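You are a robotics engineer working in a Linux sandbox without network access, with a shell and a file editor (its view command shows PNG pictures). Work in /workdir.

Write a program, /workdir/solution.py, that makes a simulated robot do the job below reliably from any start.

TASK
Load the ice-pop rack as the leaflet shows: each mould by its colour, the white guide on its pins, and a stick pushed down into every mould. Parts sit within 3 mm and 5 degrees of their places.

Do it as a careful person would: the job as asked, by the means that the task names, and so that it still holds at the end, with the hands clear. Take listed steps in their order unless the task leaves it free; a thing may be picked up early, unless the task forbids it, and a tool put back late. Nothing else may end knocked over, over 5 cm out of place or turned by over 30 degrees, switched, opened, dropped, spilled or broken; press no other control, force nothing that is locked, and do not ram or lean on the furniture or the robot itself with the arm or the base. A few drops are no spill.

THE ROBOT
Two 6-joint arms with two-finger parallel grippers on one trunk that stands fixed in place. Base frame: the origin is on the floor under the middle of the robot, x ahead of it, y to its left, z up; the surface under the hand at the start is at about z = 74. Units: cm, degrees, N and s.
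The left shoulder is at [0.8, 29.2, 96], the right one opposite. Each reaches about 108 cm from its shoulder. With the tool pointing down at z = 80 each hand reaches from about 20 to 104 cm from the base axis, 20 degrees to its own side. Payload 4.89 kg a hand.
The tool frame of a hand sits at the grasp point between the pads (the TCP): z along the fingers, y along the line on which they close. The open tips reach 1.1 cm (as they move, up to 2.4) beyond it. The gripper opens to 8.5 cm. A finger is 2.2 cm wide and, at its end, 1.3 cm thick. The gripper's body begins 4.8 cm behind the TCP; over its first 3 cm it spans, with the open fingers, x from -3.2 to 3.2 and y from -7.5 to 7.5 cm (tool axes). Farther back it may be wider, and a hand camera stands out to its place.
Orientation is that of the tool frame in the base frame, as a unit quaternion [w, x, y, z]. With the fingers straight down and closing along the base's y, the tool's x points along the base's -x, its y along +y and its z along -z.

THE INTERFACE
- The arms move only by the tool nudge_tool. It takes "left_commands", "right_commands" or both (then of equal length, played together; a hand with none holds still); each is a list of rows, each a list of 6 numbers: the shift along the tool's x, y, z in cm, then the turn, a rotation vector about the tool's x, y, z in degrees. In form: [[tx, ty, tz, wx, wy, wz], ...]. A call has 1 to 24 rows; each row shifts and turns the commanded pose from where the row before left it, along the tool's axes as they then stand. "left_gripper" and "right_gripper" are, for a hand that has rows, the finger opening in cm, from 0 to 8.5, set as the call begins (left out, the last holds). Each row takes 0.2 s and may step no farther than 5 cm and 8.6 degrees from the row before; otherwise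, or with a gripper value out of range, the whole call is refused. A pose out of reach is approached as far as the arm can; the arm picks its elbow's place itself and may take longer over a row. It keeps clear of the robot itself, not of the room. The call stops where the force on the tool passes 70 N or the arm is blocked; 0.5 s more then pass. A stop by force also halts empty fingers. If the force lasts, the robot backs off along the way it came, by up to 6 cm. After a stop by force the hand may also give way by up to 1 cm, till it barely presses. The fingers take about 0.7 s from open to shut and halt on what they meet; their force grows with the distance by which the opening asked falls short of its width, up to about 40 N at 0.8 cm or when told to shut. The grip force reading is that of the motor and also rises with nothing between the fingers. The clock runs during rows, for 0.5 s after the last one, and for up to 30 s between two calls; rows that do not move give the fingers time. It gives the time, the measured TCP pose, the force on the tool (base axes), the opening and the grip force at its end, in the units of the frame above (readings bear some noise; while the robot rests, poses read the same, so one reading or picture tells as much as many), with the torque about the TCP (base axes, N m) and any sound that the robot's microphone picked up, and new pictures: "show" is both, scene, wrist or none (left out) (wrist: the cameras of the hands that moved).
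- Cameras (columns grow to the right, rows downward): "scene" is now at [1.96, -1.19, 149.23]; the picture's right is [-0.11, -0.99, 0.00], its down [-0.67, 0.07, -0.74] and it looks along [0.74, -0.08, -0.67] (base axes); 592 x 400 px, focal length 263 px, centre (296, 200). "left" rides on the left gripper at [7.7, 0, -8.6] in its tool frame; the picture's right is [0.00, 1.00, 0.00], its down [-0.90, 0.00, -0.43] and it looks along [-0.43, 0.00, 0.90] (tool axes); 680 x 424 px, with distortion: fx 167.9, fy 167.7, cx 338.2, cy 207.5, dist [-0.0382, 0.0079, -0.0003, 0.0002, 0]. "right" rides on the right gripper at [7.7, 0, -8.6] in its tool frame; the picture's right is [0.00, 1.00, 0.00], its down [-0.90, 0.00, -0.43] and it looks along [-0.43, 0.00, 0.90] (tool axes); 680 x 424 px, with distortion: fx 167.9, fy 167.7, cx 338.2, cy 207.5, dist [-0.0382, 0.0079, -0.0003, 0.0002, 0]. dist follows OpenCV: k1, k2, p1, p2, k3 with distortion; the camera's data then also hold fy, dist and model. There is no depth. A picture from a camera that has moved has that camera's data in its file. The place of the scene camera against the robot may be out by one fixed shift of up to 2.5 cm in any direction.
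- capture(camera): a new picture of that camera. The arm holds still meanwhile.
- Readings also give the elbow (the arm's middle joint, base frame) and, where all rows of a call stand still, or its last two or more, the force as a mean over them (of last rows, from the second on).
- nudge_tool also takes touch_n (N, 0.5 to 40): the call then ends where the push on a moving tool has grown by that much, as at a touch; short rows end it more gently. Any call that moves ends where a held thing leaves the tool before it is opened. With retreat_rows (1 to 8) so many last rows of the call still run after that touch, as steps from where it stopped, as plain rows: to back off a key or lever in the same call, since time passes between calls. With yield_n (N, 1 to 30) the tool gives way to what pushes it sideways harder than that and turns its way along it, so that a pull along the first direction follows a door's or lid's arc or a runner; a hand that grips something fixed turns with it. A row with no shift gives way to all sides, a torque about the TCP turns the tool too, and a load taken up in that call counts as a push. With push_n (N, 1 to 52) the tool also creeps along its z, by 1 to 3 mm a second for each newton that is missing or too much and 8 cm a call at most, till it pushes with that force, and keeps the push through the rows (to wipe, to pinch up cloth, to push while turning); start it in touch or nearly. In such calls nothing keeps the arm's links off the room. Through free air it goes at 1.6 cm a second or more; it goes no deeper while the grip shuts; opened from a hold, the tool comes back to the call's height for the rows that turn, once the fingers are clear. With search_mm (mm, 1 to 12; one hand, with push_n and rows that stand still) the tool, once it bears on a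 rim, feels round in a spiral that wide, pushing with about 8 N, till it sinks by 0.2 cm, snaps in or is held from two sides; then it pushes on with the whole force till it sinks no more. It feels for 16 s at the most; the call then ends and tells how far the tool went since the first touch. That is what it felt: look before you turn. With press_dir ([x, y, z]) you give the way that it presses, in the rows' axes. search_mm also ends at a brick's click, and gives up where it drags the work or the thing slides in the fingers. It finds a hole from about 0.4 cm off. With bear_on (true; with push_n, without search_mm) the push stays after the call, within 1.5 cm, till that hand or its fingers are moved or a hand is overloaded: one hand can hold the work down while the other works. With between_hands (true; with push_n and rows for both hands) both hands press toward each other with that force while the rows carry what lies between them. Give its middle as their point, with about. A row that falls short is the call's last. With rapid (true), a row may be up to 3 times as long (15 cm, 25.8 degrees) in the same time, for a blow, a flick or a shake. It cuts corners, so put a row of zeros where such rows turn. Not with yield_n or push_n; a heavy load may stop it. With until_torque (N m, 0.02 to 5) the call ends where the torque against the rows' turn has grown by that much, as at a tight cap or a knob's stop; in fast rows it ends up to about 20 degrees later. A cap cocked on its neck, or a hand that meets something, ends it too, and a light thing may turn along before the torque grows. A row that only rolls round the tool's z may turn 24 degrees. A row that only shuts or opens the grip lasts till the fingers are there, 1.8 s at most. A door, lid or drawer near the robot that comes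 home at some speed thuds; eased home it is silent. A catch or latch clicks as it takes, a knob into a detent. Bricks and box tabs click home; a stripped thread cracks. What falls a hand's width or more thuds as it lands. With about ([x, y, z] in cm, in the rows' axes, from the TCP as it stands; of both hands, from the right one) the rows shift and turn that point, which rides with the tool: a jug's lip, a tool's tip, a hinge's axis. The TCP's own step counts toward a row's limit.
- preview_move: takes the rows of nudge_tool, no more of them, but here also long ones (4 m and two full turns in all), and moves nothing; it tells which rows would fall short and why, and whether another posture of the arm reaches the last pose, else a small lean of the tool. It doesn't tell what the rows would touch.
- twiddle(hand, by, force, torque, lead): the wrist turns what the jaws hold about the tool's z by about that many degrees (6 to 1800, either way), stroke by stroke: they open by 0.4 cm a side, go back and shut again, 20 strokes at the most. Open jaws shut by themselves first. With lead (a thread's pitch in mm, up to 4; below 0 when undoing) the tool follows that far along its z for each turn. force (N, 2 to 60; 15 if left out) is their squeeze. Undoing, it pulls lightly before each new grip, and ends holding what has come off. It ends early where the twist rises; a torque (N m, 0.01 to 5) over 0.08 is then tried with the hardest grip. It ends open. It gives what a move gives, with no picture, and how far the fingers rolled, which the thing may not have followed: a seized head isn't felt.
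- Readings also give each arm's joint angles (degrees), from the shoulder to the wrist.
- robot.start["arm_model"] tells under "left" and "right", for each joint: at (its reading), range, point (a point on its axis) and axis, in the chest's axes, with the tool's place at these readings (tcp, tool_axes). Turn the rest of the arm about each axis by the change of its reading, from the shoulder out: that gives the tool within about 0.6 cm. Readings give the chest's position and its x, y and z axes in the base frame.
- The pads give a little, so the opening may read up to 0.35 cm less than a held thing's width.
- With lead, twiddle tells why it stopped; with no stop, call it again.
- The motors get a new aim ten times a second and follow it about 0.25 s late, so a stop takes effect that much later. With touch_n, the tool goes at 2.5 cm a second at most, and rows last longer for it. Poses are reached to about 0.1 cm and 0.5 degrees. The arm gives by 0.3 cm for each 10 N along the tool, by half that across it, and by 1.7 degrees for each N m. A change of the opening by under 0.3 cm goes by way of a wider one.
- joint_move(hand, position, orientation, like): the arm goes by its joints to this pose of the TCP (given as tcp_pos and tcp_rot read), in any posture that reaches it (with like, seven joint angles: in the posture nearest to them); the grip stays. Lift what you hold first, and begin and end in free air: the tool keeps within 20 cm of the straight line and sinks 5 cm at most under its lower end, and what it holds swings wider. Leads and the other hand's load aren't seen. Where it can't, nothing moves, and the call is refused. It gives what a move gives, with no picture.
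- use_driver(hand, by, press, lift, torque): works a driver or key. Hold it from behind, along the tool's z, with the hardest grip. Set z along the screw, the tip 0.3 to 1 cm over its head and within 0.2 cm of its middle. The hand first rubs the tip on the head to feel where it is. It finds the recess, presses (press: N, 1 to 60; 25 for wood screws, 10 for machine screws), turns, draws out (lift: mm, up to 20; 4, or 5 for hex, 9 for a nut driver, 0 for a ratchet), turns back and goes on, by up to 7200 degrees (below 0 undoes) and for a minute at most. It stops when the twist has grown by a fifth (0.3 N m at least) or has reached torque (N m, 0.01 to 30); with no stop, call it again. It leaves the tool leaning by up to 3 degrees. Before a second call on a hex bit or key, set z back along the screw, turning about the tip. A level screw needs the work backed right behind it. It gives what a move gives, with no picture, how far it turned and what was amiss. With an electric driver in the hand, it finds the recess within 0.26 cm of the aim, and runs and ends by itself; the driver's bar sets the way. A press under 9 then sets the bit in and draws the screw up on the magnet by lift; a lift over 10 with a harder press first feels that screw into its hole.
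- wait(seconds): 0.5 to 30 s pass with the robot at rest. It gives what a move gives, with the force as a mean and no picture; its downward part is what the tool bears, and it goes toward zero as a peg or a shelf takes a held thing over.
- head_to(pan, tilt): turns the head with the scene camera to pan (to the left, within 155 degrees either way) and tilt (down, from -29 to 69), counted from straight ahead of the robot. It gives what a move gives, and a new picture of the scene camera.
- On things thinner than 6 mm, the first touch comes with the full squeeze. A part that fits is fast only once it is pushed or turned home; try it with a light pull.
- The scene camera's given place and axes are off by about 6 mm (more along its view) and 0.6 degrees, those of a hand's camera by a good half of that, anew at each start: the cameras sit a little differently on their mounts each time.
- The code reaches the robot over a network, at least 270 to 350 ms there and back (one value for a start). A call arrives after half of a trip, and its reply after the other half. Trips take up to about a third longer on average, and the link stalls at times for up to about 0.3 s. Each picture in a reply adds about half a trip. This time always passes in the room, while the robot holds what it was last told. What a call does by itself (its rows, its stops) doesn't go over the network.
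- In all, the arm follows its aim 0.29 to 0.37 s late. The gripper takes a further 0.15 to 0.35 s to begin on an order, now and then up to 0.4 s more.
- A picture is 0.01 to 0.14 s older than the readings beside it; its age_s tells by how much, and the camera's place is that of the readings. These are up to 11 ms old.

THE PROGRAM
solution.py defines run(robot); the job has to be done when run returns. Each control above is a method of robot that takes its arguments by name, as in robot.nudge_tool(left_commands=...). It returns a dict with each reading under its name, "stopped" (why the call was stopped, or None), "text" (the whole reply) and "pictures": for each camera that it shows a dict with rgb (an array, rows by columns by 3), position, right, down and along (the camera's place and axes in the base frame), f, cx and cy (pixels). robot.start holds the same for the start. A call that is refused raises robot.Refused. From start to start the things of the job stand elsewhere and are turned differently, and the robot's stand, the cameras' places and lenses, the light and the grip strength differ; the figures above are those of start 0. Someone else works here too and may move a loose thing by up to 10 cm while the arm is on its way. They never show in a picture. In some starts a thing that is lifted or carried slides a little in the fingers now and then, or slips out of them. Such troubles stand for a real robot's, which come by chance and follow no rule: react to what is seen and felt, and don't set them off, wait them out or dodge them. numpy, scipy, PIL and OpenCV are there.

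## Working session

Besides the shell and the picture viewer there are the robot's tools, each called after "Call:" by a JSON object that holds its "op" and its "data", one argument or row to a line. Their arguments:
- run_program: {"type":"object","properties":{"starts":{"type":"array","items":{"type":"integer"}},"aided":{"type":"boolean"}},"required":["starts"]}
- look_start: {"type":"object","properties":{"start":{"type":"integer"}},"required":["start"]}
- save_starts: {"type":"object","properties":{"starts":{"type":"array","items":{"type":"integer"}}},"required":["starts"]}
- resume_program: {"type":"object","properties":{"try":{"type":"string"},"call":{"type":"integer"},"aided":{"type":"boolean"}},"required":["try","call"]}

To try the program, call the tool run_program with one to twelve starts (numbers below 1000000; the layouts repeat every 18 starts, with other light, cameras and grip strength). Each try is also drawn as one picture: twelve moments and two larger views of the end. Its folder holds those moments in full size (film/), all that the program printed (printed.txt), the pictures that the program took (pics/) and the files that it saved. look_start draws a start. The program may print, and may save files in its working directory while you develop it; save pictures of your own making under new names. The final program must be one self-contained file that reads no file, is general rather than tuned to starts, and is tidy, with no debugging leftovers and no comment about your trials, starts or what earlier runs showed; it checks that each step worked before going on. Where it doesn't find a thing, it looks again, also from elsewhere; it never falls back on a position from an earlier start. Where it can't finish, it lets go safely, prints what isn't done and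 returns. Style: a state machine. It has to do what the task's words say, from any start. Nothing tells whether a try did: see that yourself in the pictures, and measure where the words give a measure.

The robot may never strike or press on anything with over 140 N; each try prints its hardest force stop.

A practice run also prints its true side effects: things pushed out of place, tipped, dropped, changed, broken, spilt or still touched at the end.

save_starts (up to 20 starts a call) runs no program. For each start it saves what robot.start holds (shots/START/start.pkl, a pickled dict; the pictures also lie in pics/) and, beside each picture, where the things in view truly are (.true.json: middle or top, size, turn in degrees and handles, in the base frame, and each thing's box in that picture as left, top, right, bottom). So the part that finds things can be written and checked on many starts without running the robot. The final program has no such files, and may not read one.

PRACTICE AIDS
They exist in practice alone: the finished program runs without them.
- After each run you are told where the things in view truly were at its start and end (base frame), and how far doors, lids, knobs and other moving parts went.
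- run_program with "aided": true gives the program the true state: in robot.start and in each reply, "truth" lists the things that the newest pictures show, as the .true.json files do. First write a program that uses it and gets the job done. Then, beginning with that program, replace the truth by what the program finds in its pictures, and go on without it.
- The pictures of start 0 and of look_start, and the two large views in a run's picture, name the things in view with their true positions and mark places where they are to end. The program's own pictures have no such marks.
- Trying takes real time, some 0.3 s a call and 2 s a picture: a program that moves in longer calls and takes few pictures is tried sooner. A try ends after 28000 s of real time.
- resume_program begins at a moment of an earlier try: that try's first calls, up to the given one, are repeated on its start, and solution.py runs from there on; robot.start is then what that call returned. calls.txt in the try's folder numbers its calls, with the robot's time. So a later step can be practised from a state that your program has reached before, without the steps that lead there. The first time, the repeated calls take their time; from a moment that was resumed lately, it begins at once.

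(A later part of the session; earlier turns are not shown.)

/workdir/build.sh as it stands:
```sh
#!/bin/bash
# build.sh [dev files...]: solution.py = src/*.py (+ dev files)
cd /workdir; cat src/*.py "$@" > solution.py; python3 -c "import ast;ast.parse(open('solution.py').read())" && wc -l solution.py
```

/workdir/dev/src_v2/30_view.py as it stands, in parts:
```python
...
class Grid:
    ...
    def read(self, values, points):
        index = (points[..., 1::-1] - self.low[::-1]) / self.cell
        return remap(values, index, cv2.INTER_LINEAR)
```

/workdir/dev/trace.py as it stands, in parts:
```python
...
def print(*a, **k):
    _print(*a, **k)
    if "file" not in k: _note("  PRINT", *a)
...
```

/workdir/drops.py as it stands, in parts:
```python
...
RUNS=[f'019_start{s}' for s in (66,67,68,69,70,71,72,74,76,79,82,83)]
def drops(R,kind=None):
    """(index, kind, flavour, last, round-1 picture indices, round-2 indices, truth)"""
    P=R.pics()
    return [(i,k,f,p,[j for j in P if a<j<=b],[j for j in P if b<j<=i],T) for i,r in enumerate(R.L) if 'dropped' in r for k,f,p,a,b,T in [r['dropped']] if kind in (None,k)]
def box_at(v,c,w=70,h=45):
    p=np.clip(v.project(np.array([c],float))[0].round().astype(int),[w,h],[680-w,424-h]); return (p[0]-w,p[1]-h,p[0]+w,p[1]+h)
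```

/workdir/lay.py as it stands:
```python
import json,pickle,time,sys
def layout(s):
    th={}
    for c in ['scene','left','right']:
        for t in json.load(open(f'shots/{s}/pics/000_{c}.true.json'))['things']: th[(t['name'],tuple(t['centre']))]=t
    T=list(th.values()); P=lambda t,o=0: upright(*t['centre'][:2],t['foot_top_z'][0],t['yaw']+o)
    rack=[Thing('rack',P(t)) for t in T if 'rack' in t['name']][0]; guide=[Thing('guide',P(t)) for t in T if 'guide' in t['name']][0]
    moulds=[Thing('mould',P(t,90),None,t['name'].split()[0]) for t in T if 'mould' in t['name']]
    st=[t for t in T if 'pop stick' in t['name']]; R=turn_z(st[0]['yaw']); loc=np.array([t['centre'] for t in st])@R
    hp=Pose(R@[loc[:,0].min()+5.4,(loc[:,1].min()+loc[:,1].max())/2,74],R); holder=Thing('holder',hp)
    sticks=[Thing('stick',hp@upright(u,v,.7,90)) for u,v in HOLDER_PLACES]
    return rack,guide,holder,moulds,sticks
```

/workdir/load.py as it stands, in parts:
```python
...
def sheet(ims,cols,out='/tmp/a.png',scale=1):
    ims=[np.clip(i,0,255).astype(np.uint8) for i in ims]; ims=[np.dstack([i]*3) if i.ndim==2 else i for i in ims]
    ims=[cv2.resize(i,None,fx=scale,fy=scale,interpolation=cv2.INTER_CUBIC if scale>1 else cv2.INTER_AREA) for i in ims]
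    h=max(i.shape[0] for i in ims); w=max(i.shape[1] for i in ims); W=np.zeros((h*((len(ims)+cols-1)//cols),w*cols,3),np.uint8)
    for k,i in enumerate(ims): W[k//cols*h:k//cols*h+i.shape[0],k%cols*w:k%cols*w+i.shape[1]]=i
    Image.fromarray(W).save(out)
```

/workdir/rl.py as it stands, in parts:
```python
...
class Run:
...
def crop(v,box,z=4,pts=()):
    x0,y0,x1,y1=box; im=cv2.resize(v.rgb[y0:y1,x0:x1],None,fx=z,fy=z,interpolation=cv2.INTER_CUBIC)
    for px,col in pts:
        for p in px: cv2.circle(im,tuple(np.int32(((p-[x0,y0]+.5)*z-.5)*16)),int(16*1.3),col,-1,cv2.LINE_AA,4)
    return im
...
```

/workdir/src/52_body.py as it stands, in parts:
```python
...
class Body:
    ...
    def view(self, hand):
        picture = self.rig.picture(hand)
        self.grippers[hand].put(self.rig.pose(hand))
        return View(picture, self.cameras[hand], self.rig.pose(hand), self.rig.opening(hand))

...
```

```bash
cd /workdir && cat src/52_body.py src/60_job.py
```

```text
PARKING = {"left": Pose((40, 45, 108), tool_axes(0, 0)), "right": Pose((36, -30, 108), tool_axes(0, 0))}


class Body:
    """The robot in its world: it travels along planned routes and takes views."""

    def __init__(self, robot, world):
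        self.rig, self.world = Rig(robot), world
        self.planner = Planner(world, {hand: Arm(hand, robot.start) for hand in HANDS})
        self.cameras = {hand: Camera(robot.start["pictures"][hand]) for hand in HANDS}
        self.grippers = {hand: Thing("gripper", self.rig.pose(hand)) for hand in HANDS}

    def load(self, hand):
        return [thing for thing in self.world.things() if thing.carrier is self.grippers[hand]]

    def view(self, hand):
        picture = self.rig.picture(hand)
        self.grippers[hand].put(self.rig.pose(hand))
        return View(picture, self.cameras[hand], self.rig.pose(hand), self.rig.opening(hand))

    def _route(self, hand, start, end, opening):
        load = self.load(hand)
        balls = [hand_balls(opening)] + [box.balls() for thing in load for box in thing.boxes(thing.local)]
        return self.planner.space(load).route(hand, start, end, np.vstack(balls))

    def _go(self, hand, pose, opening=None, look=False):
        start, width = self.rig.aim[hand], self.rig.opening(hand) if opening is None else opening
        route = self._route(hand, start, pose, width)
        if route is None:
            legs = [self._route(hand, start, PARKING[hand], width), self._route(hand, PARKING[hand], pose, width)]
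            route = None if None in legs else legs[0] + legs[1]
        return route is not None and self.rig.follow(hand, route, rest=2 * look, opening=opening, look=look)

    def park(self, hand):
        return np.linalg.norm(self.rig.pose(hand).p - PARKING[hand].p) < 2 or self._go(hand, PARKING[hand])

    def travel(self, hand, pose, opening=None, look=False):
        """Take the hand to a pose, once the other one is out of the way; True where it got there."""
        return self.park(HANDS[hand == "left"]) and self._go(hand, pose, opening, look)

    def views_from(self, stations):
        """A view from each empty hand and pose that can be reached."""
        return [self.view(hand) for hand, pose in filter(None, stations)
                if not self.load(hand) and self.travel(hand, pose, FULL_OPENING, look=True)]

    def views_of(self, target, hands=HANDS, yaws=(0,), distance=23):
        space, hands = self.planner.space(), [hand for hand in hands if not self.load(hand)]
        return self.views_from([space.vantage(target, hands, yaw, distance) for yaw in yaws])

    def views_round(self, target, radius, distance, bearing=0):
        """Views of a point from places round it, far enough apart to tell its height."""
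        space, hands = self.planner.space(), [hand for hand in HANDS if not self.load(hand)]
        offsets = [turn_z(bearing + angle) @ (radius, 0, 0) for angle in (-45, -135, 135, 45)]
        stations = [space.vantage(target + offset * (0.7, 1, 0), hands, 0, distance) for offset in offsets]
        return self.views_from(sorted(filter(None, stations), key=lambda station: station[0]))


# ------------------------------------------------------------------------------- the job

OVERVIEWS = [(hand, Pose((x, y, 104), tool_axes(0, 0))) for hand, y in (("left", 20), ("right", -20)) for x in (64, 86)]
SIDE_VIEWS = [(hand, Pose((x, y, 100), tool_axes(0, tilt)))
              for hand, y in (("right", -32), ("right", 0), ("left", 6), ("left", 34)) for x, tilt in ((72, 0), (90, 20))]
ROUND_ABOUT = (70, 0, -70)
TRIAL_OFFSETS = [(0, 0), (0, 0), (0.3, 0), (-0.3, 0), (0, 0.25), (0, -0.25), (0.6, 0), (-0.6, 0), (0, 0.5), (0, -0.5)]
MOST_SETBACKS = 30
GIVE = 0.015              # cm that the arm gives for each N across the tool


class State(Enum):
    SURVEY = "survey"
    CHOOSE = "choose"
    APPROACH = "approach"
    GRASP = "grasp"
    CARRY = "carry"
    INSERT = "insert"
    RELEASE = "release"
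    TURN_BACK = "turn_back"
    LET_GO = "let_go"
    SEARCH = "search"
    INSPECT = "inspect"
    LEAVE = "leave"
    DONE = "done"


class Job:
    """The state machine: each state is a method that returns the next state."""

    def __init__(self, robot):
        self.world = World()
        self.body = Body(robot, self.world)
        self.rig, self.planner = self.body.rig, self.body.planner
        self.transfer = None
        self.setbacks = 0
        self.sought = set()

    def run(self):
        state = State.SURVEY
        while state is not State.DONE:
            state = getattr(self, state.value)()

    def setback(self, trouble, state):
        print(trouble)
        self.setbacks += 1
        return state if self.setbacks < MOST_SETBACKS else State.LEAVE

    # ---- shorthands for the transfer in hand

    @property
    def thing(self):
        return self.transfer.thing

    @property
    def hand(self):
        return self.transfer.grasp.hand

    @property
    def how(self):
        return HANDLING[self.thing.kind]

    def loaded(self):
        return self.transfer is not None and bool(self.body.load(self.hand))

    def holding(self):
        return self.rig.grips(self.hand, self.transfer.grasp.width)

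    def withdraw(self, up=UP, **options):
        return self.rig.rise(self.hand, self.transfer.grasp.carry, up, **options)

    def foot_height(self):
        return (self.rig.pose(self.hand) @ self.thing.local).p[2] - TABLE_Z

    def in_place(self, tool, slack, least=0.5):
        """Whether the newest picture shows the thing where that pose of the tool grips it; else draw back."""
        thing, grasp = self.thing, self.transfer.grasp
        there = self.world.track(thing, self.body.view(self.hand), least)
        if there is not False and math.dist(grasp.on(thing.pose).p, tool.p) < slack:
            return True
        self.withdraw(grasp.way(thing.pose))
        if there is False:
            self.world.forget(thing.root)
        return False

    def lost(self):
        self.thing.put(self.rig.pose(self.hand) @ self.thing.local)
        self.world.forget(self.thing)
        self.withdraw()
        return self.setback(f"The {self.thing.name} left the fingers.", State.CHOOSE)

    # ---- the states

    def survey(self):
        """Find all parts, the cameras' mounts, the colours and the free parts of the table."""
        world, body = self.world, self.body
        views = body.views_from(OVERVIEWS)
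        if not world.find_missing(views):
            views += body.views_from(SIDE_VIEWS)
            world.find_missing(views)
        world.table = Table(views, world.things())
        if world.rack.pose is not None:
            views += body.views_of(world.rack.pose(TOP["rack"] * UP), ["right"], ROUND_ABOUT)
        for thing in (world.guide, world.holder):
            views += body.views_of(thing.pose.p, ["right"], distance=28) if thing.pose else []
        if world.moulds:
            middle = np.mean([mould.pose(TOP["mould"] * UP) for mould in world.moulds], 0)
            views += body.views_of(middle, ["left"], ROUND_ABOUT, distance=21)
        world.calibrate(views, list(body.cameras.values()))
        if not world.find_missing(views):
            self.setbacks += MOST_SETBACKS // 4
            return self.setback("Not all parts were found.", State.SURVEY)
        world.read_colours(views)
        world.table = Table(views, world.things())
        return State.CHOOSE

    def choose(self):
        """Plan the next transfer, in the leaflet's order."""
        steps = self.world.steps_left()
        if self.world.missing.keys() - self.sought:
            return State.SEARCH
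        if self.world.rack.pose is None:
            return State.LEAVE
        if self.loaded():
            return State.CARRY
        if not steps:
            return State.INSPECT
        early = self.planner.early_transfer() if steps[0][0].kind == "mould" else None
        self.transfer = early or self.planner.next_transfer([thing for thing in steps[0] if thing.pose])
        if self.transfer:
            return State.APPROACH
        for thing in steps[0]:
            self.world.forget(thing.root)
        self.sought.clear()
        self.setbacks += MOST_SETBACKS // 2
        return self.setback(f"No way was found to move the {steps[0][0].name}.", State.CHOOSE)

    def approach(self):
        """Bring the open hand over the thing and down, looking each time whether it is still there."""
        thing, grasp = self.thing, self.transfer.grasp
        planned = thing.pose
        if not self.body.travel(self.hand, grasp.over(planned), grasp.opening, look=True):
            self.planner.blame(self.transfer)
            return self.setback(f"The hand didn't get to the {thing.name}.", State.CHOOSE)
        for height in (self.how.look, None):
            if not self.in_place(grasp.on(planned), 1.0):
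                return self.setback(f"The {thing.name} isn't where it was.", State.CHOOSE)
            if height:
                tool = grasp.on(thing.pose).shifted(height * grasp.way(thing.pose))
                self.rig.move(self.hand, tool, step=3.0, rest=2, look=True)
        return State.GRASP

    def grasp(self):
        """Close on the thing and lift it."""
        thing, grasp, hand = self.thing, self.transfer.grasp, self.hand
        tool, up, origin = grasp.on(thing.pose), grasp.way(thing.pose), (thing.local, thing.carrier)
        self.rig.move(hand, tool.shifted((self.how.look - 1.0) * up))
        if self.rig.sink(hand, np.linspace(0, self.how.look - 1.0, 11)[1:], 4.0, up):
            self.rig.move(hand, tool, rest=2, look=True)
            if not self.in_place(tool, 0.5, least=0.3):
                return self.setback(f"The {thing.name} isn't where it was.", State.CHOOSE)
            miss = self.rig.pose(hand).inverse()(tool.p)
            self.rig.set_fingers(hand, 0.0)
            if self.holding():
                thing.local, thing.carrier = grasp.tool.inverse().shifted(miss * [1, 0, 1]), self.body.grippers[hand]
                if self.lift(tool.p[2] + 1.2, up) and self.lift(grasp.carry, up):
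                    return State.CARRY
                if not self.holding():
                    return self.lost()
                self.rig.move(hand, tool, step=1.0, touch=4.0)
                thing.local, thing.carrier = origin
            self.rig.set_fingers(hand, grasp.opening)
        self.withdraw(up)
        self.planner.blame(self.transfer)
        self.world.forget(thing)
        return self.setback(f"The {thing.name} wasn't gripped.", State.CHOOSE)

    def lift(self, height, up):
        """Lift the thing; False where it stays behind or something else comes along with it."""
        self.rig.rise(self.hand, height, up, rest=5)
        return self.holding() and -self.rig.force(self.hand)[2] < self.how.weight + 1.2

    def carry(self):
        """Bring the thing near its goal, and measure both."""
        arrived = self.body.travel(self.hand, self.planner.lookout(self.transfer), look=True)
        if not self.holding():
            return self.lost()
        if not arrived:
            return self.setback(f"The {self.thing.name} didn't get to its goal.", State.TURN_BACK)
        return self.take_sight() or State.INSERT

    def take_sight(self):
        """Measure the thing in the fingers and what it goes into; gives the next state where that has gone."""
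        view, grasp, target = self.body.view(self.hand), self.transfer.grasp, self.transfer.goal.carrier
        if self.thing.kind != "stick":
            self.world.track_held(self.thing, view, grasp)
        elif target is self.world.rack:
            self.world.track_tip(self.thing, view, grasp)
        if target and self.world.track(target, view) is False:
            self.withdraw()
            self.world.forget(target)
            return self.setback(f"The {target.name} isn't where it was.", State.CHOOSE)
        return None

    def insert(self):
        """Lower the thing till it stands at its goal; where it meets something sooner, draw back and try anew."""
        thing, hand, transfer = self.thing, self.hand, self.transfer
        hover, thin = transfer.entry + self.how.hover, thing.kind == "stick"
        self.rig.move(hand, transfer.tool_for(self.how.carry), step=3.0)
        self.rig.move(hand, transfer.tool_for(hover), step=2.0, rest=2, look=True)
        trouble = self.lost() if not self.holding() else None if thin else self.take_sight()
        if trouble:
            return trouble
        self.rig.move(hand, transfer.tool_for(hover - 0.4, TRIAL_OFFSETS[transfer.tries]), rest=2)
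        self.lower()
        if not self.holding():
            return self.lost()
        height = self.foot_height()
        if height < transfer.seat + (2.2 if thin else 0.5):
            return State.RELEASE
        print(f"The {thing.name} stopped {height - transfer.seat:.1f} cm above its place.")
        if thin and 0.3 < abs(height - transfer.entry) < 2.0:
            thing.local = thing.local @ Pose((transfer.entry - height) * UP)
        self.withdraw()
        transfer.tries += 1
        if transfer.tries < len(TRIAL_OFFSETS):
            return State.CARRY
        return self.setback(f"The {thing.name} didn't go into its place.", State.TURN_BACK)

    def lower(self):
        """Down till the thing bears on something, slowly where it enters and where it arrives."""
        seat, entry = self.transfer.seat, self.transfer.entry
        heights = [self.foot_height()]
        while heights[-1] > seat - 0.5:
            slow = entry - 1.2 < heights[-1] < entry + 1.0 or heights[-1] < seat + 1.1
            heights.append(heights[-1] - (0.15 if slow else 0.45))
        unloaded = self.rig.force(self.hand)
        for _ in range(6):
            depths = self.foot_height() - np.array(heights)
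            self.rig.sink(self.hand, depths[depths > 0.05], self.how.touch)
            if not self.holding() or self.press(unloaded) or self.foot_height() < seat - 0.9:
                return

    def press(self, unloaded):
        """A few small steps down that give way to sideways pushes; True where the thing bears."""
        push = np.zeros(3)
        for _ in range(4):
            self.rig.move(self.hand, self.rig.aim[self.hand].shifted(GIVE * push * [1, 1, 0] - 0.15 * UP), rest=3)
            push = self.rig.force(self.hand) - unloaded
            if push[2] > min(max(self.how.touch, 1.5 * math.hypot(*push[:2])), 3 * self.how.touch):
                return True
        return False

    def release(self):
        """Let go, draw back and see whether the thing stands where it should.

        A thing that wasn't felt to be home counts as loose, and so is put in once more.
        """
        thing, goal = self.thing, self.transfer.goal
        home = self.foot_height() < self.transfer.seat + 0.5
        self.rig.set_fingers(self.hand, self.transfer.grasp.opening)
        thing.put(goal.pose, goal.carrier if home else None)
        self.withdraw(rest=2, look=True)
        if self.world.stands(thing, self.body.view(self.hand)) is False:
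            self.world.forget(thing)
            return self.setback(f"The {thing.name} doesn't stand where it was put.", State.CHOOSE)
        return State.CHOOSE if home else self.setback(f"The {thing.name} may not be home.", State.CHOOSE)

    def turn_back(self):
        """Choose a place to set the thing down, so that it can be taken another way."""
        self.planner.blame(self.transfer)
        back = self.planner.way_back(self.transfer) if self.transfer.goal.carrier is self.world.rack else None
        self.transfer = back or self.transfer
        return State.CARRY if back else State.LET_GO

    def let_go(self):
        """Lower the thing onto whatever is under it and open the fingers."""
        self.rig.sink(self.hand, np.arange(0.4, self.foot_height() + 0.8, 0.4), self.how.touch)
        self.rig.set_fingers(self.hand, self.transfer.grasp.opening)
        return self.lost()

    def search(self):
        """Look for a thing that has been moved or lost."""
        thing = next(thing for thing in self.world.missing if thing not in self.sought)
        middle = self.world.missing[thing].p * [1, 1, 0] + (TABLE_Z + 4) * UP
        views = self.body.views_round(middle, 13, 27, 30 * self.setbacks)
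        if views and thing.kind != "stick" and self.world.find(thing, views, middle, (14, 14)):
            del self.world.missing[thing]
            return State.CHOOSE
        self.sought.add(thing)
        return self.setback(f"The {thing.name} wasn't found again.", State.CHOOSE)

    def inspect(self):
        self.body.views_round(self.world.rack.pose(GUIDE_SEAT * UP), 14, 22)
        return State.LEAVE

    def leave(self):
        """Take the hands away and tell what isn't done."""
        if self.loaded():
            return State.LET_GO
        for hand in HANDS:
            self.body.park(hand)
        left = [thing.name for step in self.world.steps_left() for thing in step]
        print("Not in the rack: " + ", ".join(left) if left else "The rack is loaded.")
        return State.DONE


def run(robot):
    Job(robot).run()
```

```bash
cd /workdir; cat rl.py; cat drops.py; ls dev; cat dev/trace.py; cat dev/drop2.py; ls runs | tail -30
```

```text
exec(open('/workdir/load.py').read())
class Run:
        s.path=path if '/' in path else 'runs/'+path; s.L=pickle.load(open(s.path+'/log.pkl','rb')); s.cams={}
        F=[f for f in sorted(glob.glob(s.path+'/pics/*.png'),key=lambda f:int(f.split('/')[-1].split('_')[0])) if 'scene' not in f and '/000_' not in f]; s.files=dict(zip(s.pics(),F))
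        s.err=next((r['errors'] for r in reversed(s.L) if 'errors' in r),None)
    def view(s,i,h=None):
        r=s.L[i]; h=h or [k for k in r['pictures'] if k!='scene'][0]; p=dict(r['pictures'][h])
        p['rgb']=np.array(Image.open(s.files[i]).convert('RGB'))
        if h not in s.cams:
            s.cams[h]=Camera(p)
            if s.err: s.cams[h].error=s.err[h].copy()
        v=View(p,s.cams[h],tool_of(r,h),r[h+'_opening']); v.hand=h; v.i=i; v.truth=r.get('truth'); v.opening=r[h+'_opening']; return v
    def pics(s): return [i for i,r in enumerate(s.L) if i and any(k!='scene' for k in r['pictures'])]
    def world(s,i):
        for r in s.L[i::-1]:
            if 'world' in r: return [(k,f,Pose(p,R),c) for k,f,p,R,c in r['world']]
def crop(v,box,z=4,pts=()):
    x0,y0,x1,y1=box; im=cv2.resize(v.rgb[y0:y1,x0:x1],None,fx=z,fy=z,interpolation=cv2.INTER_CUBIC)
    for px,col in pts:
        for p in px: cv2.circle(im,tuple(np.int32(((p-[x0,y0]+.5)*z-.5)*16)),int(16*1.3),col,-1,cv2.LINE_AA,4)
    return im
def grips(R,kind):
    """(held pose by world+measured tool, pad axis, picture indices before first stop/open)"""
    out=[]
    for i,r in enumerate(R.L):
        kw=r['call'][1]
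        for h in HANDS:
            if kw.get(h+'_gripper')==0.0:
                t=tool_of(r,h); k,f,p,c=min([w for w in R.world(i-1) if w[0] in HANDLING],key=lambda w:np.linalg.norm(w[2](HANDLING[w[0]].grip*UP)-t.p))
                if k!=kind: continue
                held=t.inverse()@p; g=min([g for g in grasps_of(kind) if g.twist==0],key=lambda g:np.linalg.norm(rotvec_of(g.tool.R@held.R))); nom=g.tool.inverse()
                d=held(HANDLING[k].grip*UP)-nom(HANDLING[k].grip*UP); rv=rotvec_of(held.R@nom.R.T)
                gp=nom(HANDLING[k].grip*UP); Rr=turn([0,rv[1],0])@nom.R; held=Pose(gp+d*[1,0,1]-Rr@(HANDLING[k].grip*UP),Rr)
                js=[]
                for j in range(i+1,len(R.L)):
                    if R.L[j]['stopped'] or R.L[j]['call'][1].get(h+'_gripper'): break
                    if R.L[j]['pictures']: js.append(j)
                out.append((held,g,js,f))
    return out
def mkworld(R,i):
    w=World(); W=R.world(i); sticks=[]
    for k,f,p,c in W:
        if k in('rack','guide','holder','tray') and c is None: getattr(w,k).put(p)
    it=iter(w.sticks)
    for k,f,p,c in W:
        car={None:None,'rack':w.rack,'holder':w.holder,'gripper':None}[c]
        if k=='mould': m=Thing('mould',flavour=f); m.put(p,car); w.moulds.append(m)
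        if k=='stick': next(it).put(p,car)
        if k=='guide': w.guide.put(p,car)
    return w
def show_fit(v,fit,box,z=4,reach=.15):
    s=sight(v,fit.edges,fit.pose,reach,fit.boxes); P=fit.edges.at(fit.pose).points; f=(unit((fit.pose.inverse()(v.eye.p)-fit.edges.points)*[1,1,0])*fit.edges.outward).sum(1)
    k=v.sees(P,fit.boxes)&(f>=fit.edges.facing[:,0])&(f<=fit.edges.facing[:,1]); good=np.abs(s.linearise(fit.pose)[0])<.9
    return crop(v,box,z,[(v.project(P[k]),(255,0,0)),(s.pixels[good],(0,255,255))])
exec(open('/workdir/rl.py').read())
RUNS=[f'019_start{s}' for s in (66,67,68,69,70,71,72,74,76,79,82,83)]
def drops(R,kind=None):
    """(index, kind, flavour, last, round-1 picture indices, round-2 indices, truth)"""
    P=R.pics()
    return [(i,k,f,p,[j for j in P if a<j<=b],[j for j in P if b<j<=i],T) for i,r in enumerate(R.L) if 'dropped' in r for k,f,p,a,b,T in [r['dropped']] if kind in (None,k)]
def box_at(v,c,w=70,h=45):
    p=np.clip(v.project(np.array([c],float))[0].round().astype(int),[w,h],[680-w,424-h]); return (p[0]-w,p[1]-h,p[0]+w,p[1]+h)
collect.py
drop.py
drop2.py
mould_outline.txt
probe.py
probe2.py
probe3.py
src_v1
src_v2
trace.py


# ======================================================================== development only
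import pickle, traceback, time as _time
_T = open("trace.txt", "w"); _LOG = []
np.set_printoptions(precision=2, suppress=True, linewidth=200)
class _Proxy:
    def __init__(s, robot): s._r = robot; s.start = robot.start; s.Refused = robot.Refused; s.n = 0; s.t = 0; s.keep("start", {}, robot.start)
    def keep(s, name, kw, r):
        d = {k: v for k, v in r.items() if k != "pictures"}
        d["pictures"] = {h: {k: v for k, v in p.items() if k != "rgb"} for h, p in (r.get("pictures") or {}).items()}
        d["call"] = (name, kw); _LOG.append(d); s.t = r["time"]; s.last = r
    def __getattr__(s, name):
        f = getattr(s._r, name)
        def g(**kw):
            r = f(**kw); s.n += 1; s.keep(name, kw, r)
            heard = [l for l in r["text"].splitlines() if "heard" in l]
            if (r["stopped"] and "row's line" not in r["stopped"]) or heard:
                h = "left" if "left_commands" in kw else "right"
                _note("  STOP", str(r["stopped"])[:60], heard, np.array(r[h + "_tcp_pos"]), "F", np.array(r[h + "_contact_force"]), r[h + "_opening"])
            return r
        return g
def _note(*a):
    print(f"[{_P.n} {_P.t:.0f}]", *a, file=_T, flush=True)
def _truth(thing):
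    T = [t for t in _P.last.get("truth") or [] if t["name"].endswith({"holder": "xx", "tray": "xx"}.get(thing.kind, thing.kind))]
    if not T or thing.pose is None: return ""
    c = thing.pose(UP * {"rack": 5.9, "mould": 4.75, "guide": 1.7, "stick": 5.7}[thing.kind])
    t = min(T, key=lambda t: np.linalg.norm(np.array(t["centre"]) - c))
    return f"err {c - t['centre']} lean {thing.pose.lean:.1f}/{t['tilt']} dyaw {wrap(thing.pose.yaw - t['yaw'], 90):.1f}"
_adjust = adjust; _last = []
def adjust(fits, *a, **k):
    _adjust(fits, *a, **k); _last.extend(fits)
def _wrap(cls, name):
    f = getattr(cls, name)
    def g(self, thing, *a, **k):
        _last.clear(); r = f(self, thing, *a, **k)
        _note("  " + name, thing.name, r, *(f"{x.support:.2f}/{x.sought} d{x.change}" for x in _last[:1] + sorted(_last[1:], key=lambda x: -x.support)[:1]), _truth(thing), *([f"local {thing.local.p}"] if name in ("track_held", "track_tip") else []))
        return r
    setattr(cls, name, g)
for _n in ("track", "track_held", "track_tip", "stands", "find"): _wrap(World, _n)
def _state(name):
    f = getattr(Job, name)
    def g(self):
        t0 = _time.process_time(); r = f(self); t = self.transfer; extra = ""
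        if name == "choose" and r is State.APPROACH:
            g_ = t.grasp; extra = f"{t.thing.name} at {t.thing.pose.p} {g_.hand} w{g_.width} tilt {np.degrees(np.arctan2(-g_.tool.R[2,0], -g_.tool.R[2,2])):.0f} yaw {g_.on(t.thing.pose).yaw:.0f} cost {t.cost:.1f} goal {t.goal.carrier and t.goal.carrier.kind} {t.goal.local.p}"
        if name == "survey": extra = str({h: c.error for h, c in self.body.cameras.items()})
        _note(name.upper(), "->", r.name, f"cpu {_time.process_time() - t0:.1f}", extra)
        _LOG[-1]["world"] = [(x.kind, x.flavour, x.pose.p, x.pose.R, x.carrier and x.carrier.kind) for x in self.world.things()]
        _LOG[-1]["errors"] = {h: c.error.copy() for h, c in self.body.cameras.items()}
        return r
    setattr(Job, name, g)
for _s in State:
    if _s is not State.DONE: _state(_s.value)
_press = Job.press
def _p(self, unloaded):
    n = _P.n; h0 = self.foot_height(); r = _press(self, unloaded)
    _note(f"  press {r} {h0:.2f}->{self.foot_height():.2f}", *(np.round(np.array(x.get(self.hand + "_mean force", [0, 0, 0])) - unloaded, 1) for x in _LOG[n + 1:])); return r
Job.press = _p
_print = print
def print(*a, **k):
    _print(*a, **k)
    if "file" not in k: _note("  PRINT", *a)
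_run = run
def run(robot):
    global _P
    _P = _Proxy(robot)
    try: _run(_P)
    except Exception: _print(traceback.format_exc()[-900:]); _note(traceback.format_exc())
    pickle.dump(_LOG, open("log.pkl", "wb"))

# ---- experiment: let some things go at random moments and photograph where they land
def _drop_run(self):
    rng = np.random.default_rng(int(abs(self.rig.pose("left").p.sum() * 1000 + self.body.cameras["left"].focal[0] * 1000)))
    self.survey(); w = self.world
    gone, count, seen = [], collections.Counter(), []
    drop = {"mould": {int(rng.integers(0, 3)), int(rng.integers(3, 6)), 7}, "guide": set(), "stick": {0, 2, 4, 6}}
    steps_left = w.steps_left
    w.steps_left = lambda: [s for s in ([t for t in step if t not in gone] for step in steps_left()) if s]
    state = State.CHOOSE
    while state is not State.DONE:
        if state is State.SEARCH and all(t.kind in ("mould", "stick") for t in w.missing):
            for t in list(w.missing):
                gone.append(t); last = w.missing.pop(t); n0 = _P.n
                self.body.views_round(last.p * [1, 1, 0] + (TABLE_Z + 4) * UP, 13, 27)
                n1 = _P.n
                known = [x.pose(SIZE[x.kind][2] / 2 * UP) for x in w.things() if x.kind == t.kind] + seen
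                T = [x for r in _LOG[n0 + 1:] for x in r.get("truth") or [] if x["name"].endswith(t.kind) and t.flavour in x["name"]
                     and all(math.dist(x["centre"], k) > 1.3 for k in known)]
                if T:
                    c = np.array(T[-1]["centre"]); seen.append(c)
                    if c[2] > 70: self.body.views_round(c, 10, 21, 45)
                _LOG[-1]["dropped"] = (t.kind, t.flavour, last.p, n0, n1, T and T[-1]); _note("DROPPED", t.name, last.p, T and (T[-1]["centre"], T[-1]["tilt"]))
            state = State.CHOOSE
        if state is State.TURN_BACK and self.thing.kind == "guide": return
        if self.setbacks > 12: return
        if state is State.CARRY and self.transfer.tries == 0:
            count[self.thing.kind] += 1
            if count[self.thing.kind] - 1 in drop[self.thing.kind]:
                h, end = self.hand, self.planner.lookout(self.transfer)
                route = self.body._route(h, self.rig.aim[h], end, self.transfer.grasp.width) or []
                k = int(np.clip(rng.uniform(-0.5, 1.3), 0, 1) * len(route))
                if k: self.rig.follow(h, route[:k])
                here = self.rig.pose(h) @ self.thing.local
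                self.rig.follow(h, route[k:k + 3], rest=2, opening=self.transfer.grasp.width + 0.5)
                self.thing.put(here); w.forget(self.thing); self.rig.rise(h, self.rig.aim[h].p[2] + 3)
                state = State.CHOOSE
        state = getattr(self, state.value)()
Job.run = _drop_run
017_start45
017_start47
017_start48
017_start49
017_start51
017_start52
018_start54
018_start55
018_start56
018_start57
018_start58
018_start59
018_start60
018_start61
018_start62
018_start63
018_start64
018_start65
019_start66
019_start67
019_start68
019_start69
019_start70
019_start71
019_start72
019_start74
019_start76
019_start79
019_start82
019_start83
```

```bash
cd /workdir && ./build.sh && cat load.py && cat > t36.py <<'EOF'
exec(open('/workdir/drops.py').read())
for name in RUNS:
    R=Run(name)
    for i,k,f,p,a,b,T in drops(R):
        print(name[-2:],i,k,f,np.round(p,1),len(a),len(b),T and (np.round(T['centre'],1),T['tilt'],T['yaw']))
print(T)
EOF
python3 t36.py
```

```text
1716 solution.py
import glob,pickle,json,time,sys
for _f in sorted(glob.glob('/workdir/src/*.py')): exec(compile(open(_f).read(),_f,'exec'))
exec(open('/workdir/lay.py').read())
from PIL import Image
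np.set_printoptions(precision=2,suppress=True,linewidth=170)
def tool_of(r,h):
    w,x,y,z=r[h+'_tcp_rot']; return Pose(r[h+'_tcp_pos'],Rotation.from_quat([x,y,z,w]).as_matrix())
def load_views(path):
    cams={}; out=[]
    for i,r in enumerate(pickle.load(open(path,'rb'))):
        for h,p in (r.get('pictures') or {}).items():
            if h=='scene': continue
            cams.setdefault(h,Camera(p)); v=View(p,cams[h],tool_of(r,h),r[h+'_opening']); v.tag=r.get('tag','start'); v.hand=h; v.i=i; v.truth=r.get('truth'); out.append(v)
    return out,cams
def sheet(ims,cols,out='/tmp/a.png',scale=1):
    ims=[np.clip(i,0,255).astype(np.uint8) for i in ims]; ims=[np.dstack([i]*3) if i.ndim==2 else i for i in ims]
    ims=[cv2.resize(i,None,fx=scale,fy=scale,interpolation=cv2.INTER_CUBIC if scale>1 else cv2.INTER_AREA) for i in ims]
    h=max(i.shape[0] for i in ims); w=max(i.shape[1] for i in ims); W=np.zeros((h*((len(ims)+cols-1)//cols),w*cols,3),np.uint8)
    for k,i in enumerate(ims): W[k//cols*h:k//cols*h+i.shape[0],k%cols*w:k%cols*w+i.shape[1]]=i
    Image.fromarray(W).save(out)
66 39 mould mamey [ 70.7 -17.8  87.3] 4 4 (array([ 70.8, -17.8,  79.5]), 7, -91.0)
66 208 mould hibiscus [ 70.9 -28.9  87.3] 4 4 (array([ 70.9, -28.8,  79.5]), 0, -88.0)
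66 504 mould pineapple [ 71.6 -11.2  87.2] 4 4 (array([71.5, -7.6, 78.3]), 89, 86.0)
66 535 stick  [ 59.4 -58.8  90.7] 4 0 []
66 566 stick  [ 60.  -55.2  74.7] 4 4 (array([ 60. , -55.1,  80.4]), 2, -100.0)
66 584 stick  [ 65.7 -52.6  90.6] 4 4 (array([ 62.3, -44.1,  74.1]), 90, -113.0)
66 597 stick  [ 60.8 -51.7  74.7] 4 4 (array([ 60.7, -51.6,  80.4]), 1, -100.0)
66 637 stick  [ 64.2 -25.9  90.8] 4 4 (array([ 63.5, -19.8,  84.9]), 90, -17.0)
67 37 mould mamey [69.6 -6.9 87.4] 4 4 (array([71.4, -9.5, 81.1]), 89, -123.0)
67 477 mould mamey [86.  10.  87.5] 4 4 (array([ 70.4, -10.4,  81.1]), 89, -130.0)
67 500 mould lime [ 70.  -18.6  87.7] 4 4 (array([ 70. , -18.6,  79.4]), 0, -96.0)
67 878 mould lime [86.  4. 74.] 4 4 (array([83.3,  4.1, 78.3]), 60, -91.0)
67 918 mould hibiscus [ 70.4 -18.4  87.5] 4 4 (array([ 69.6, -24.4,  83.2]), 60, -96.0)
67 1016 mould hibiscus [ 69.4 -24.8  81. ] 4 4 (array([ 71.1, -23.2,  84.5]), 34, -100.0)
68 53 mould lime [78.3 17.8 87.5] 4 4 (array([78.6, 15.1, 75.1]), 89, -49.0)
68 94 mould mamey [95.5  6.5 87.4] 4 4 (array([95.4,  0.1, 78.3]), 89, -116.0)
68 117 mould hibiscus [88.1 -9.3 87.3] 4 4 (array([ 88.6, -11.9,  84.7]), 0, -86.0)
68 128 mould pineapple [78.1 11.7 74. ] 4 4 (array([77. , 10.3, 78.7]), 0, -141.0)
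68 248 stick  [ 88.7 -40.5  90.7] 4 4 (array([ 85.2, -34.7,  77.1]), 114, 127.0)
68 281 stick  [ 83.3 -23.5  90.8] 4 0 (array([ 50.8, -36.2,   0.1]), 90, -77.0)
68 322 stick  [ 86.5 -14.7  90.7] 4 4 (array([ 89.5, -20.4,  80.4]), 1, 83.0)
68 427 stick  [ 90.5 -19.4  90.5] 4 4 (array([ 85.6, -25.9,  85. ]), 91, 23.0)
69 29 mould mamey [62.8 19.2 87.3] 4 0 (array([-28.5,  28.5,   1.1]), 89, 116.0)
69 87 mould lime [ 70.  -11.   87.1] 4 4 (array([ 69.9, -10.6,  79.5]), 3, -94.0)
69 178 mould pineapple [ 69.6 -20.4  87.3] 4 4 (array([ 64.5, -31.1,  75.1]), 89, 12.0)
69 219 stick  [ 69.8 -25.6  90.9] 4 4 (array([ 70.8, -14.6,  84.9]), 90, -36.0)
69 256 stick  [ 69.9 -32.7  90.9] 4 4 (array([ 66.5, -27.4,  74.9]), 95, -84.0)
69 294 stick  [ 69.7 -41.8  90.9] 4 4 (array([ 70.4, -29.8,  79.5]), 78, -93.0)
69 334 stick  [ 71.4 -35.7  90.9] 4 0 []
70 37 mould mamey [79.6 -3.7 87.3] 4 4 (array([79.5, -3.8, 79.4]), 0, -86.0)
70 415 mould mamey [72. 30. 74.] 4 4 (array([72.8, 29.9, 78.7]), 0, -90.0)
70 455 mould lime [73.  -9.5 87.3] 4 4 (array([72.9, -9.4, 79.5]), 5, -88.0)
70 516 mould hibiscus [79.8  3.3 87.3] 4 4 (array([71.6, -5.1, 81.1]), 89, -149.0)
70 652 mould pineapple [74.4 30.  79.8] 4 4 (array([74.4, 30.6, 88.2]), 0, 90.0)
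70 689 stick  [ 83.7 -31.1  90.7] 4 4 (array([ 75.5, -30.6,  74.5]), 93, 92.0)
70 725 stick  [ 84.8 -29.7  90.8] 4 4 (array([ 84.5, -23.4,  80.1]), 90, 153.0)
70 761 stick  [ 79.8 -36.7  90.8] 4 4 (array([ 79.7, -29.7,  81.7]), 53, -87.0)
70 793 stick  [ 85.  -40.2  90.8] 4 0 []
71 34 mould mamey [79.6 10.8 87.2] 4 4 (array([81. ,  5.4, 79.7]), 72, -97.0)
71 89 mould lime [70.3 22.2 87.3] 4 4 (array([66.3, 24.5, 75.1]), 89, -140.0)
71 121 mould hibiscus [68.6  6.2 73.9] 4 4 (array([68.7,  6.2, 78.7]), 0, 139.0)
71 196 stick  [ 74.4 -18.6  90.8] 4 4 (array([ 75.1, -12.6,  84.9]), 90, 61.0)
71 233 stick  [ 79.5 -26.3  90.5] 4 4 (array([ 76. , -17.2,  85.1]), 89, -5.0)
71 277 stick  [ 76.1 -11.2  90.8] 4 4 (array([78.8, -5.2, 84.9]), 90, -93.0)
71 318 stick  [ 83.6 -41.5  90.6] 4 4 (array([ 80.3, -15.6,  80.4]), 0, -96.0)
72 39 mould mamey [ 80.  -12.9  87.3] 4 4 (array([ 79.9, -12.9,  79.4]), 0, -87.0)
72 199 mould mamey [ 79.9 -12.9  74.7] 4 4 (array([ 91.9, -13. ,  77. ]), 88, 90.0)
72 227 mould lime [ 73.3 -18.8  74.7] 4 4 (array([ 73.2, -18.9,  79.4]), 0, 92.0)
72 267 mould hibiscus [73.6 -2.1 87.3] 4 4 (array([73.8, -2. , 79.2]), 0, -90.0)
72 305 mould pineapple [73.9 20.  87.4] 4 4 (array([78.1, 12.2, 78.3]), 89, -63.0)
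74 57 mould mamey [75.9 -4.9 87.5] 4 4 (array([ 73.3, -14.7,  81.1]), 89, -91.0)
74 381 mould lime [73.6 24.1 87.2] 4 4 (array([74. , 26.7, 75.1]), 89, 91.0)
74 419 mould hibiscus [ 79.5 -21.6  87.3] 4 4 (array([ 79.8, -19.2,  83.3]), 37, -91.0)
74 445 mould hibiscus [89.6 -7.8 74. ] 4 4 (array([ 79.6, -21.6,  79.7]), 19, -91.0)
74 510 stick  [ 83.3 -39.6  90.7] 4 4 (array([ 79.4, -36.2,  78.3]), 90, 96.0)
74 546 stick  [ 83.  -36.1  91. ] 4 4 (array([ 77.4, -33.8,  74.1]), 90, -86.0)
74 659 stick  [ 79.5 -20.8  90.5] 4 4 (array([ 77.2, -26.7,  85.1]), 90, -15.0)
74 760 stick  [ 83.5 -39.6  90.8] 4 4 (array([ 73.5, -42. ,  74.1]), 90, 179.0)
74 938 stick  [ 83.3 -38.9  78. ] 4 4 (array([ 82.8, -35.1,  82.4]), 43, -85.0)
74 1116 stick  [ 84.2 -46.2  78. ] 4 0 []
76 70 mould lime [95.9  9.4 87.3] 4 4 (array([99.3, 11.6, 75.1]), 89, 68.0)
76 86 mould mamey [72.  -0.6 87.8] 4 0 (array([15.6, 13.3,  5.7]), 89, -55.0)
76 159 mould pineapple [96.8 18.3 87.3] 4 4 (array([103.7,  20.4,  75.1]), 89, 56.0)
76 198 stick  [ 73.5 -19.6  90.9] 4 4 (array([ 73.9, -13.5,  84.9]), 90, 138.0)
76 236 stick  [ 76.6 -26.5  90.8] 4 4 (array([ 65. , -37.7,  74.1]), 90, -178.0)
76 273 stick  [ 78.  -22.3  90.9] 4 4 (array([ 76.6, -17.8,  85.3]), 90, -10.0)
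76 311 stick  [ 80.6 -39.8  90.6] 4 4 (array([ 72.4, -35.8,  74.1]), 90, 129.0)
79 35 mould lime [71.3  5.3 87.4] 4 4 (array([71. ,  0.5, 81.1]), 89, -91.0)
79 271 mould mamey [68.2 -4.7 80.1] 4 4 (array([68.3, -4.4, 79.6]), 15, -91.0)
79 293 mould mamey [68.3 -4.3 87.3] 4 4 (array([ 68.6, -10.2,  81.1]), 89, 90.0)
79 669 mould lime [80.  8. 74.] 4 4 (array([80.9,  8.2, 78.7]), 0, -89.0)
79 900 mould hibiscus [65.1 -5.4 90.9] 4 4 (array([64.6,  6.4, 85.1]), 89, -108.0)
79 910 mould hibiscus [63.3  5.6 74.4] 4 4 (array([63.3,  5.5, 79.2]), 0, -90.0)
79 922 mould pineapple [63.5 10.8 74.5] 4 4 (array([63.4, 10.7, 79.2]), 0, -91.0)
79 984 stick  [ 71.4 -33.6  90.9] 4 4 (array([ 71.5, -30.7,  83.6]), 20, -99.0)
79 1019 stick  [ 64.9 -20.2  90.7] 4 0 (array([ 76.4, -27.6,   0.1]), 90, -65.0)
79 1034 stick  [ 71.8 -29.9  74.7] 4 4 (array([ 71.8, -29.8,  80.4]), 2, -96.0)
79 1071 stick  [61.7 -8.2 90.9] 4 0 (array([23.9, 13.2,  0.1]), 90, -43.0)
79 1120 stick  [64.9 -7.6 90.9] 4 4 (array([ 68.2, -15.4,  80.4]), 1, -93.0)
82 35 mould lime [ 84.7 -22.9  87.3] 4 4 (array([ 84.8, -24.9,  79.6]), 8, -90.0)
82 440 mould lime [ 89.  -21.2  87.8] 4 4 (array([101.9, -19.2,  75.7]), 89, 105.0)
82 495 mould hibiscus [89.2  3.2 87.2] 4 4 (array([89.1,  3.1, 79.2]), 0, -90.0)
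82 568 stick  [ 79.8 -35.9  90.8] 4 4 (array([ 79.8, -29.3,  84.9]), 90, 178.0)
82 607 stick  [ 85.4 -42.9  90.7] 4 4 (array([ 77.2, -43.1,  74.1]), 90, -88.0)
82 643 stick  [ 93.2 -49.   90.7] 4 4 (array([ 95.3, -39.6,  74.1]), 90, -21.0)
82 738 stick  [ 83.2 -27.4  90.3] 4 4 (array([105.4, -31.7,  74.1]), 90, -148.0)
83 83 mould mamey [70.7 -6.9 87.3] 4 4 (array([ 79.2, -13.1,  76.1]), 88, 85.0)
83 124 mould pineapple [78.  -5.1 87.3] 4 4 (array([71.6, -7.6, 76.2]), 88, -5.0)
83 178 mould pineapple [ 80.9 -37.1  87.4] 4 4 (array([ 80.7, -37.2,  79.4]), 0, -90.0)
83 214 stick  [ 83.1 -42.1  90.7] 4 4 (array([ 78.8, -34. ,  84.9]), 90, 70.0)
83 251 stick  [ 83.  -41.4  90.8] 4 4 (array([ 82.6, -34.2,  85.1]), 92, 67.0)
83 284 stick  [ 74.2 -22.3  90.7] 4 0 []
83 321 stick  [ 85.2 -33.9  90.9] 4 4 (array([ 90.3, -22.1,  74.1]), 90, 164.0)
{'name': 'ice-pop stick', 'centre': [90.3, -22.1, 74.1], 'size': [0.2, 1.0, 11.4], 'yaw': 164.0, 'tilt': 90, 'foot_top_z': [74.0, 74.2]}
```

```bash
cd /workdir && cat > t37.py <<'EOF'
exec(open('/workdir/drops.py').read())
ims=[]
for name,idx in (('66',504),('67',37),('68',94),('69',178),('71',34),('74',419),('76',159),('83',83)):
    R=Run('019_start'+name)
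    for i,k,f,p,a,b,T in drops(R):
        if i==idx:
            for j in b: 
                v=R.view(j); ims.append(crop(v,box_at(v,T['centre'],75,50),2))
sheet(ims,4)
EOF
python3 t37.py
```

```text
(no output)
```

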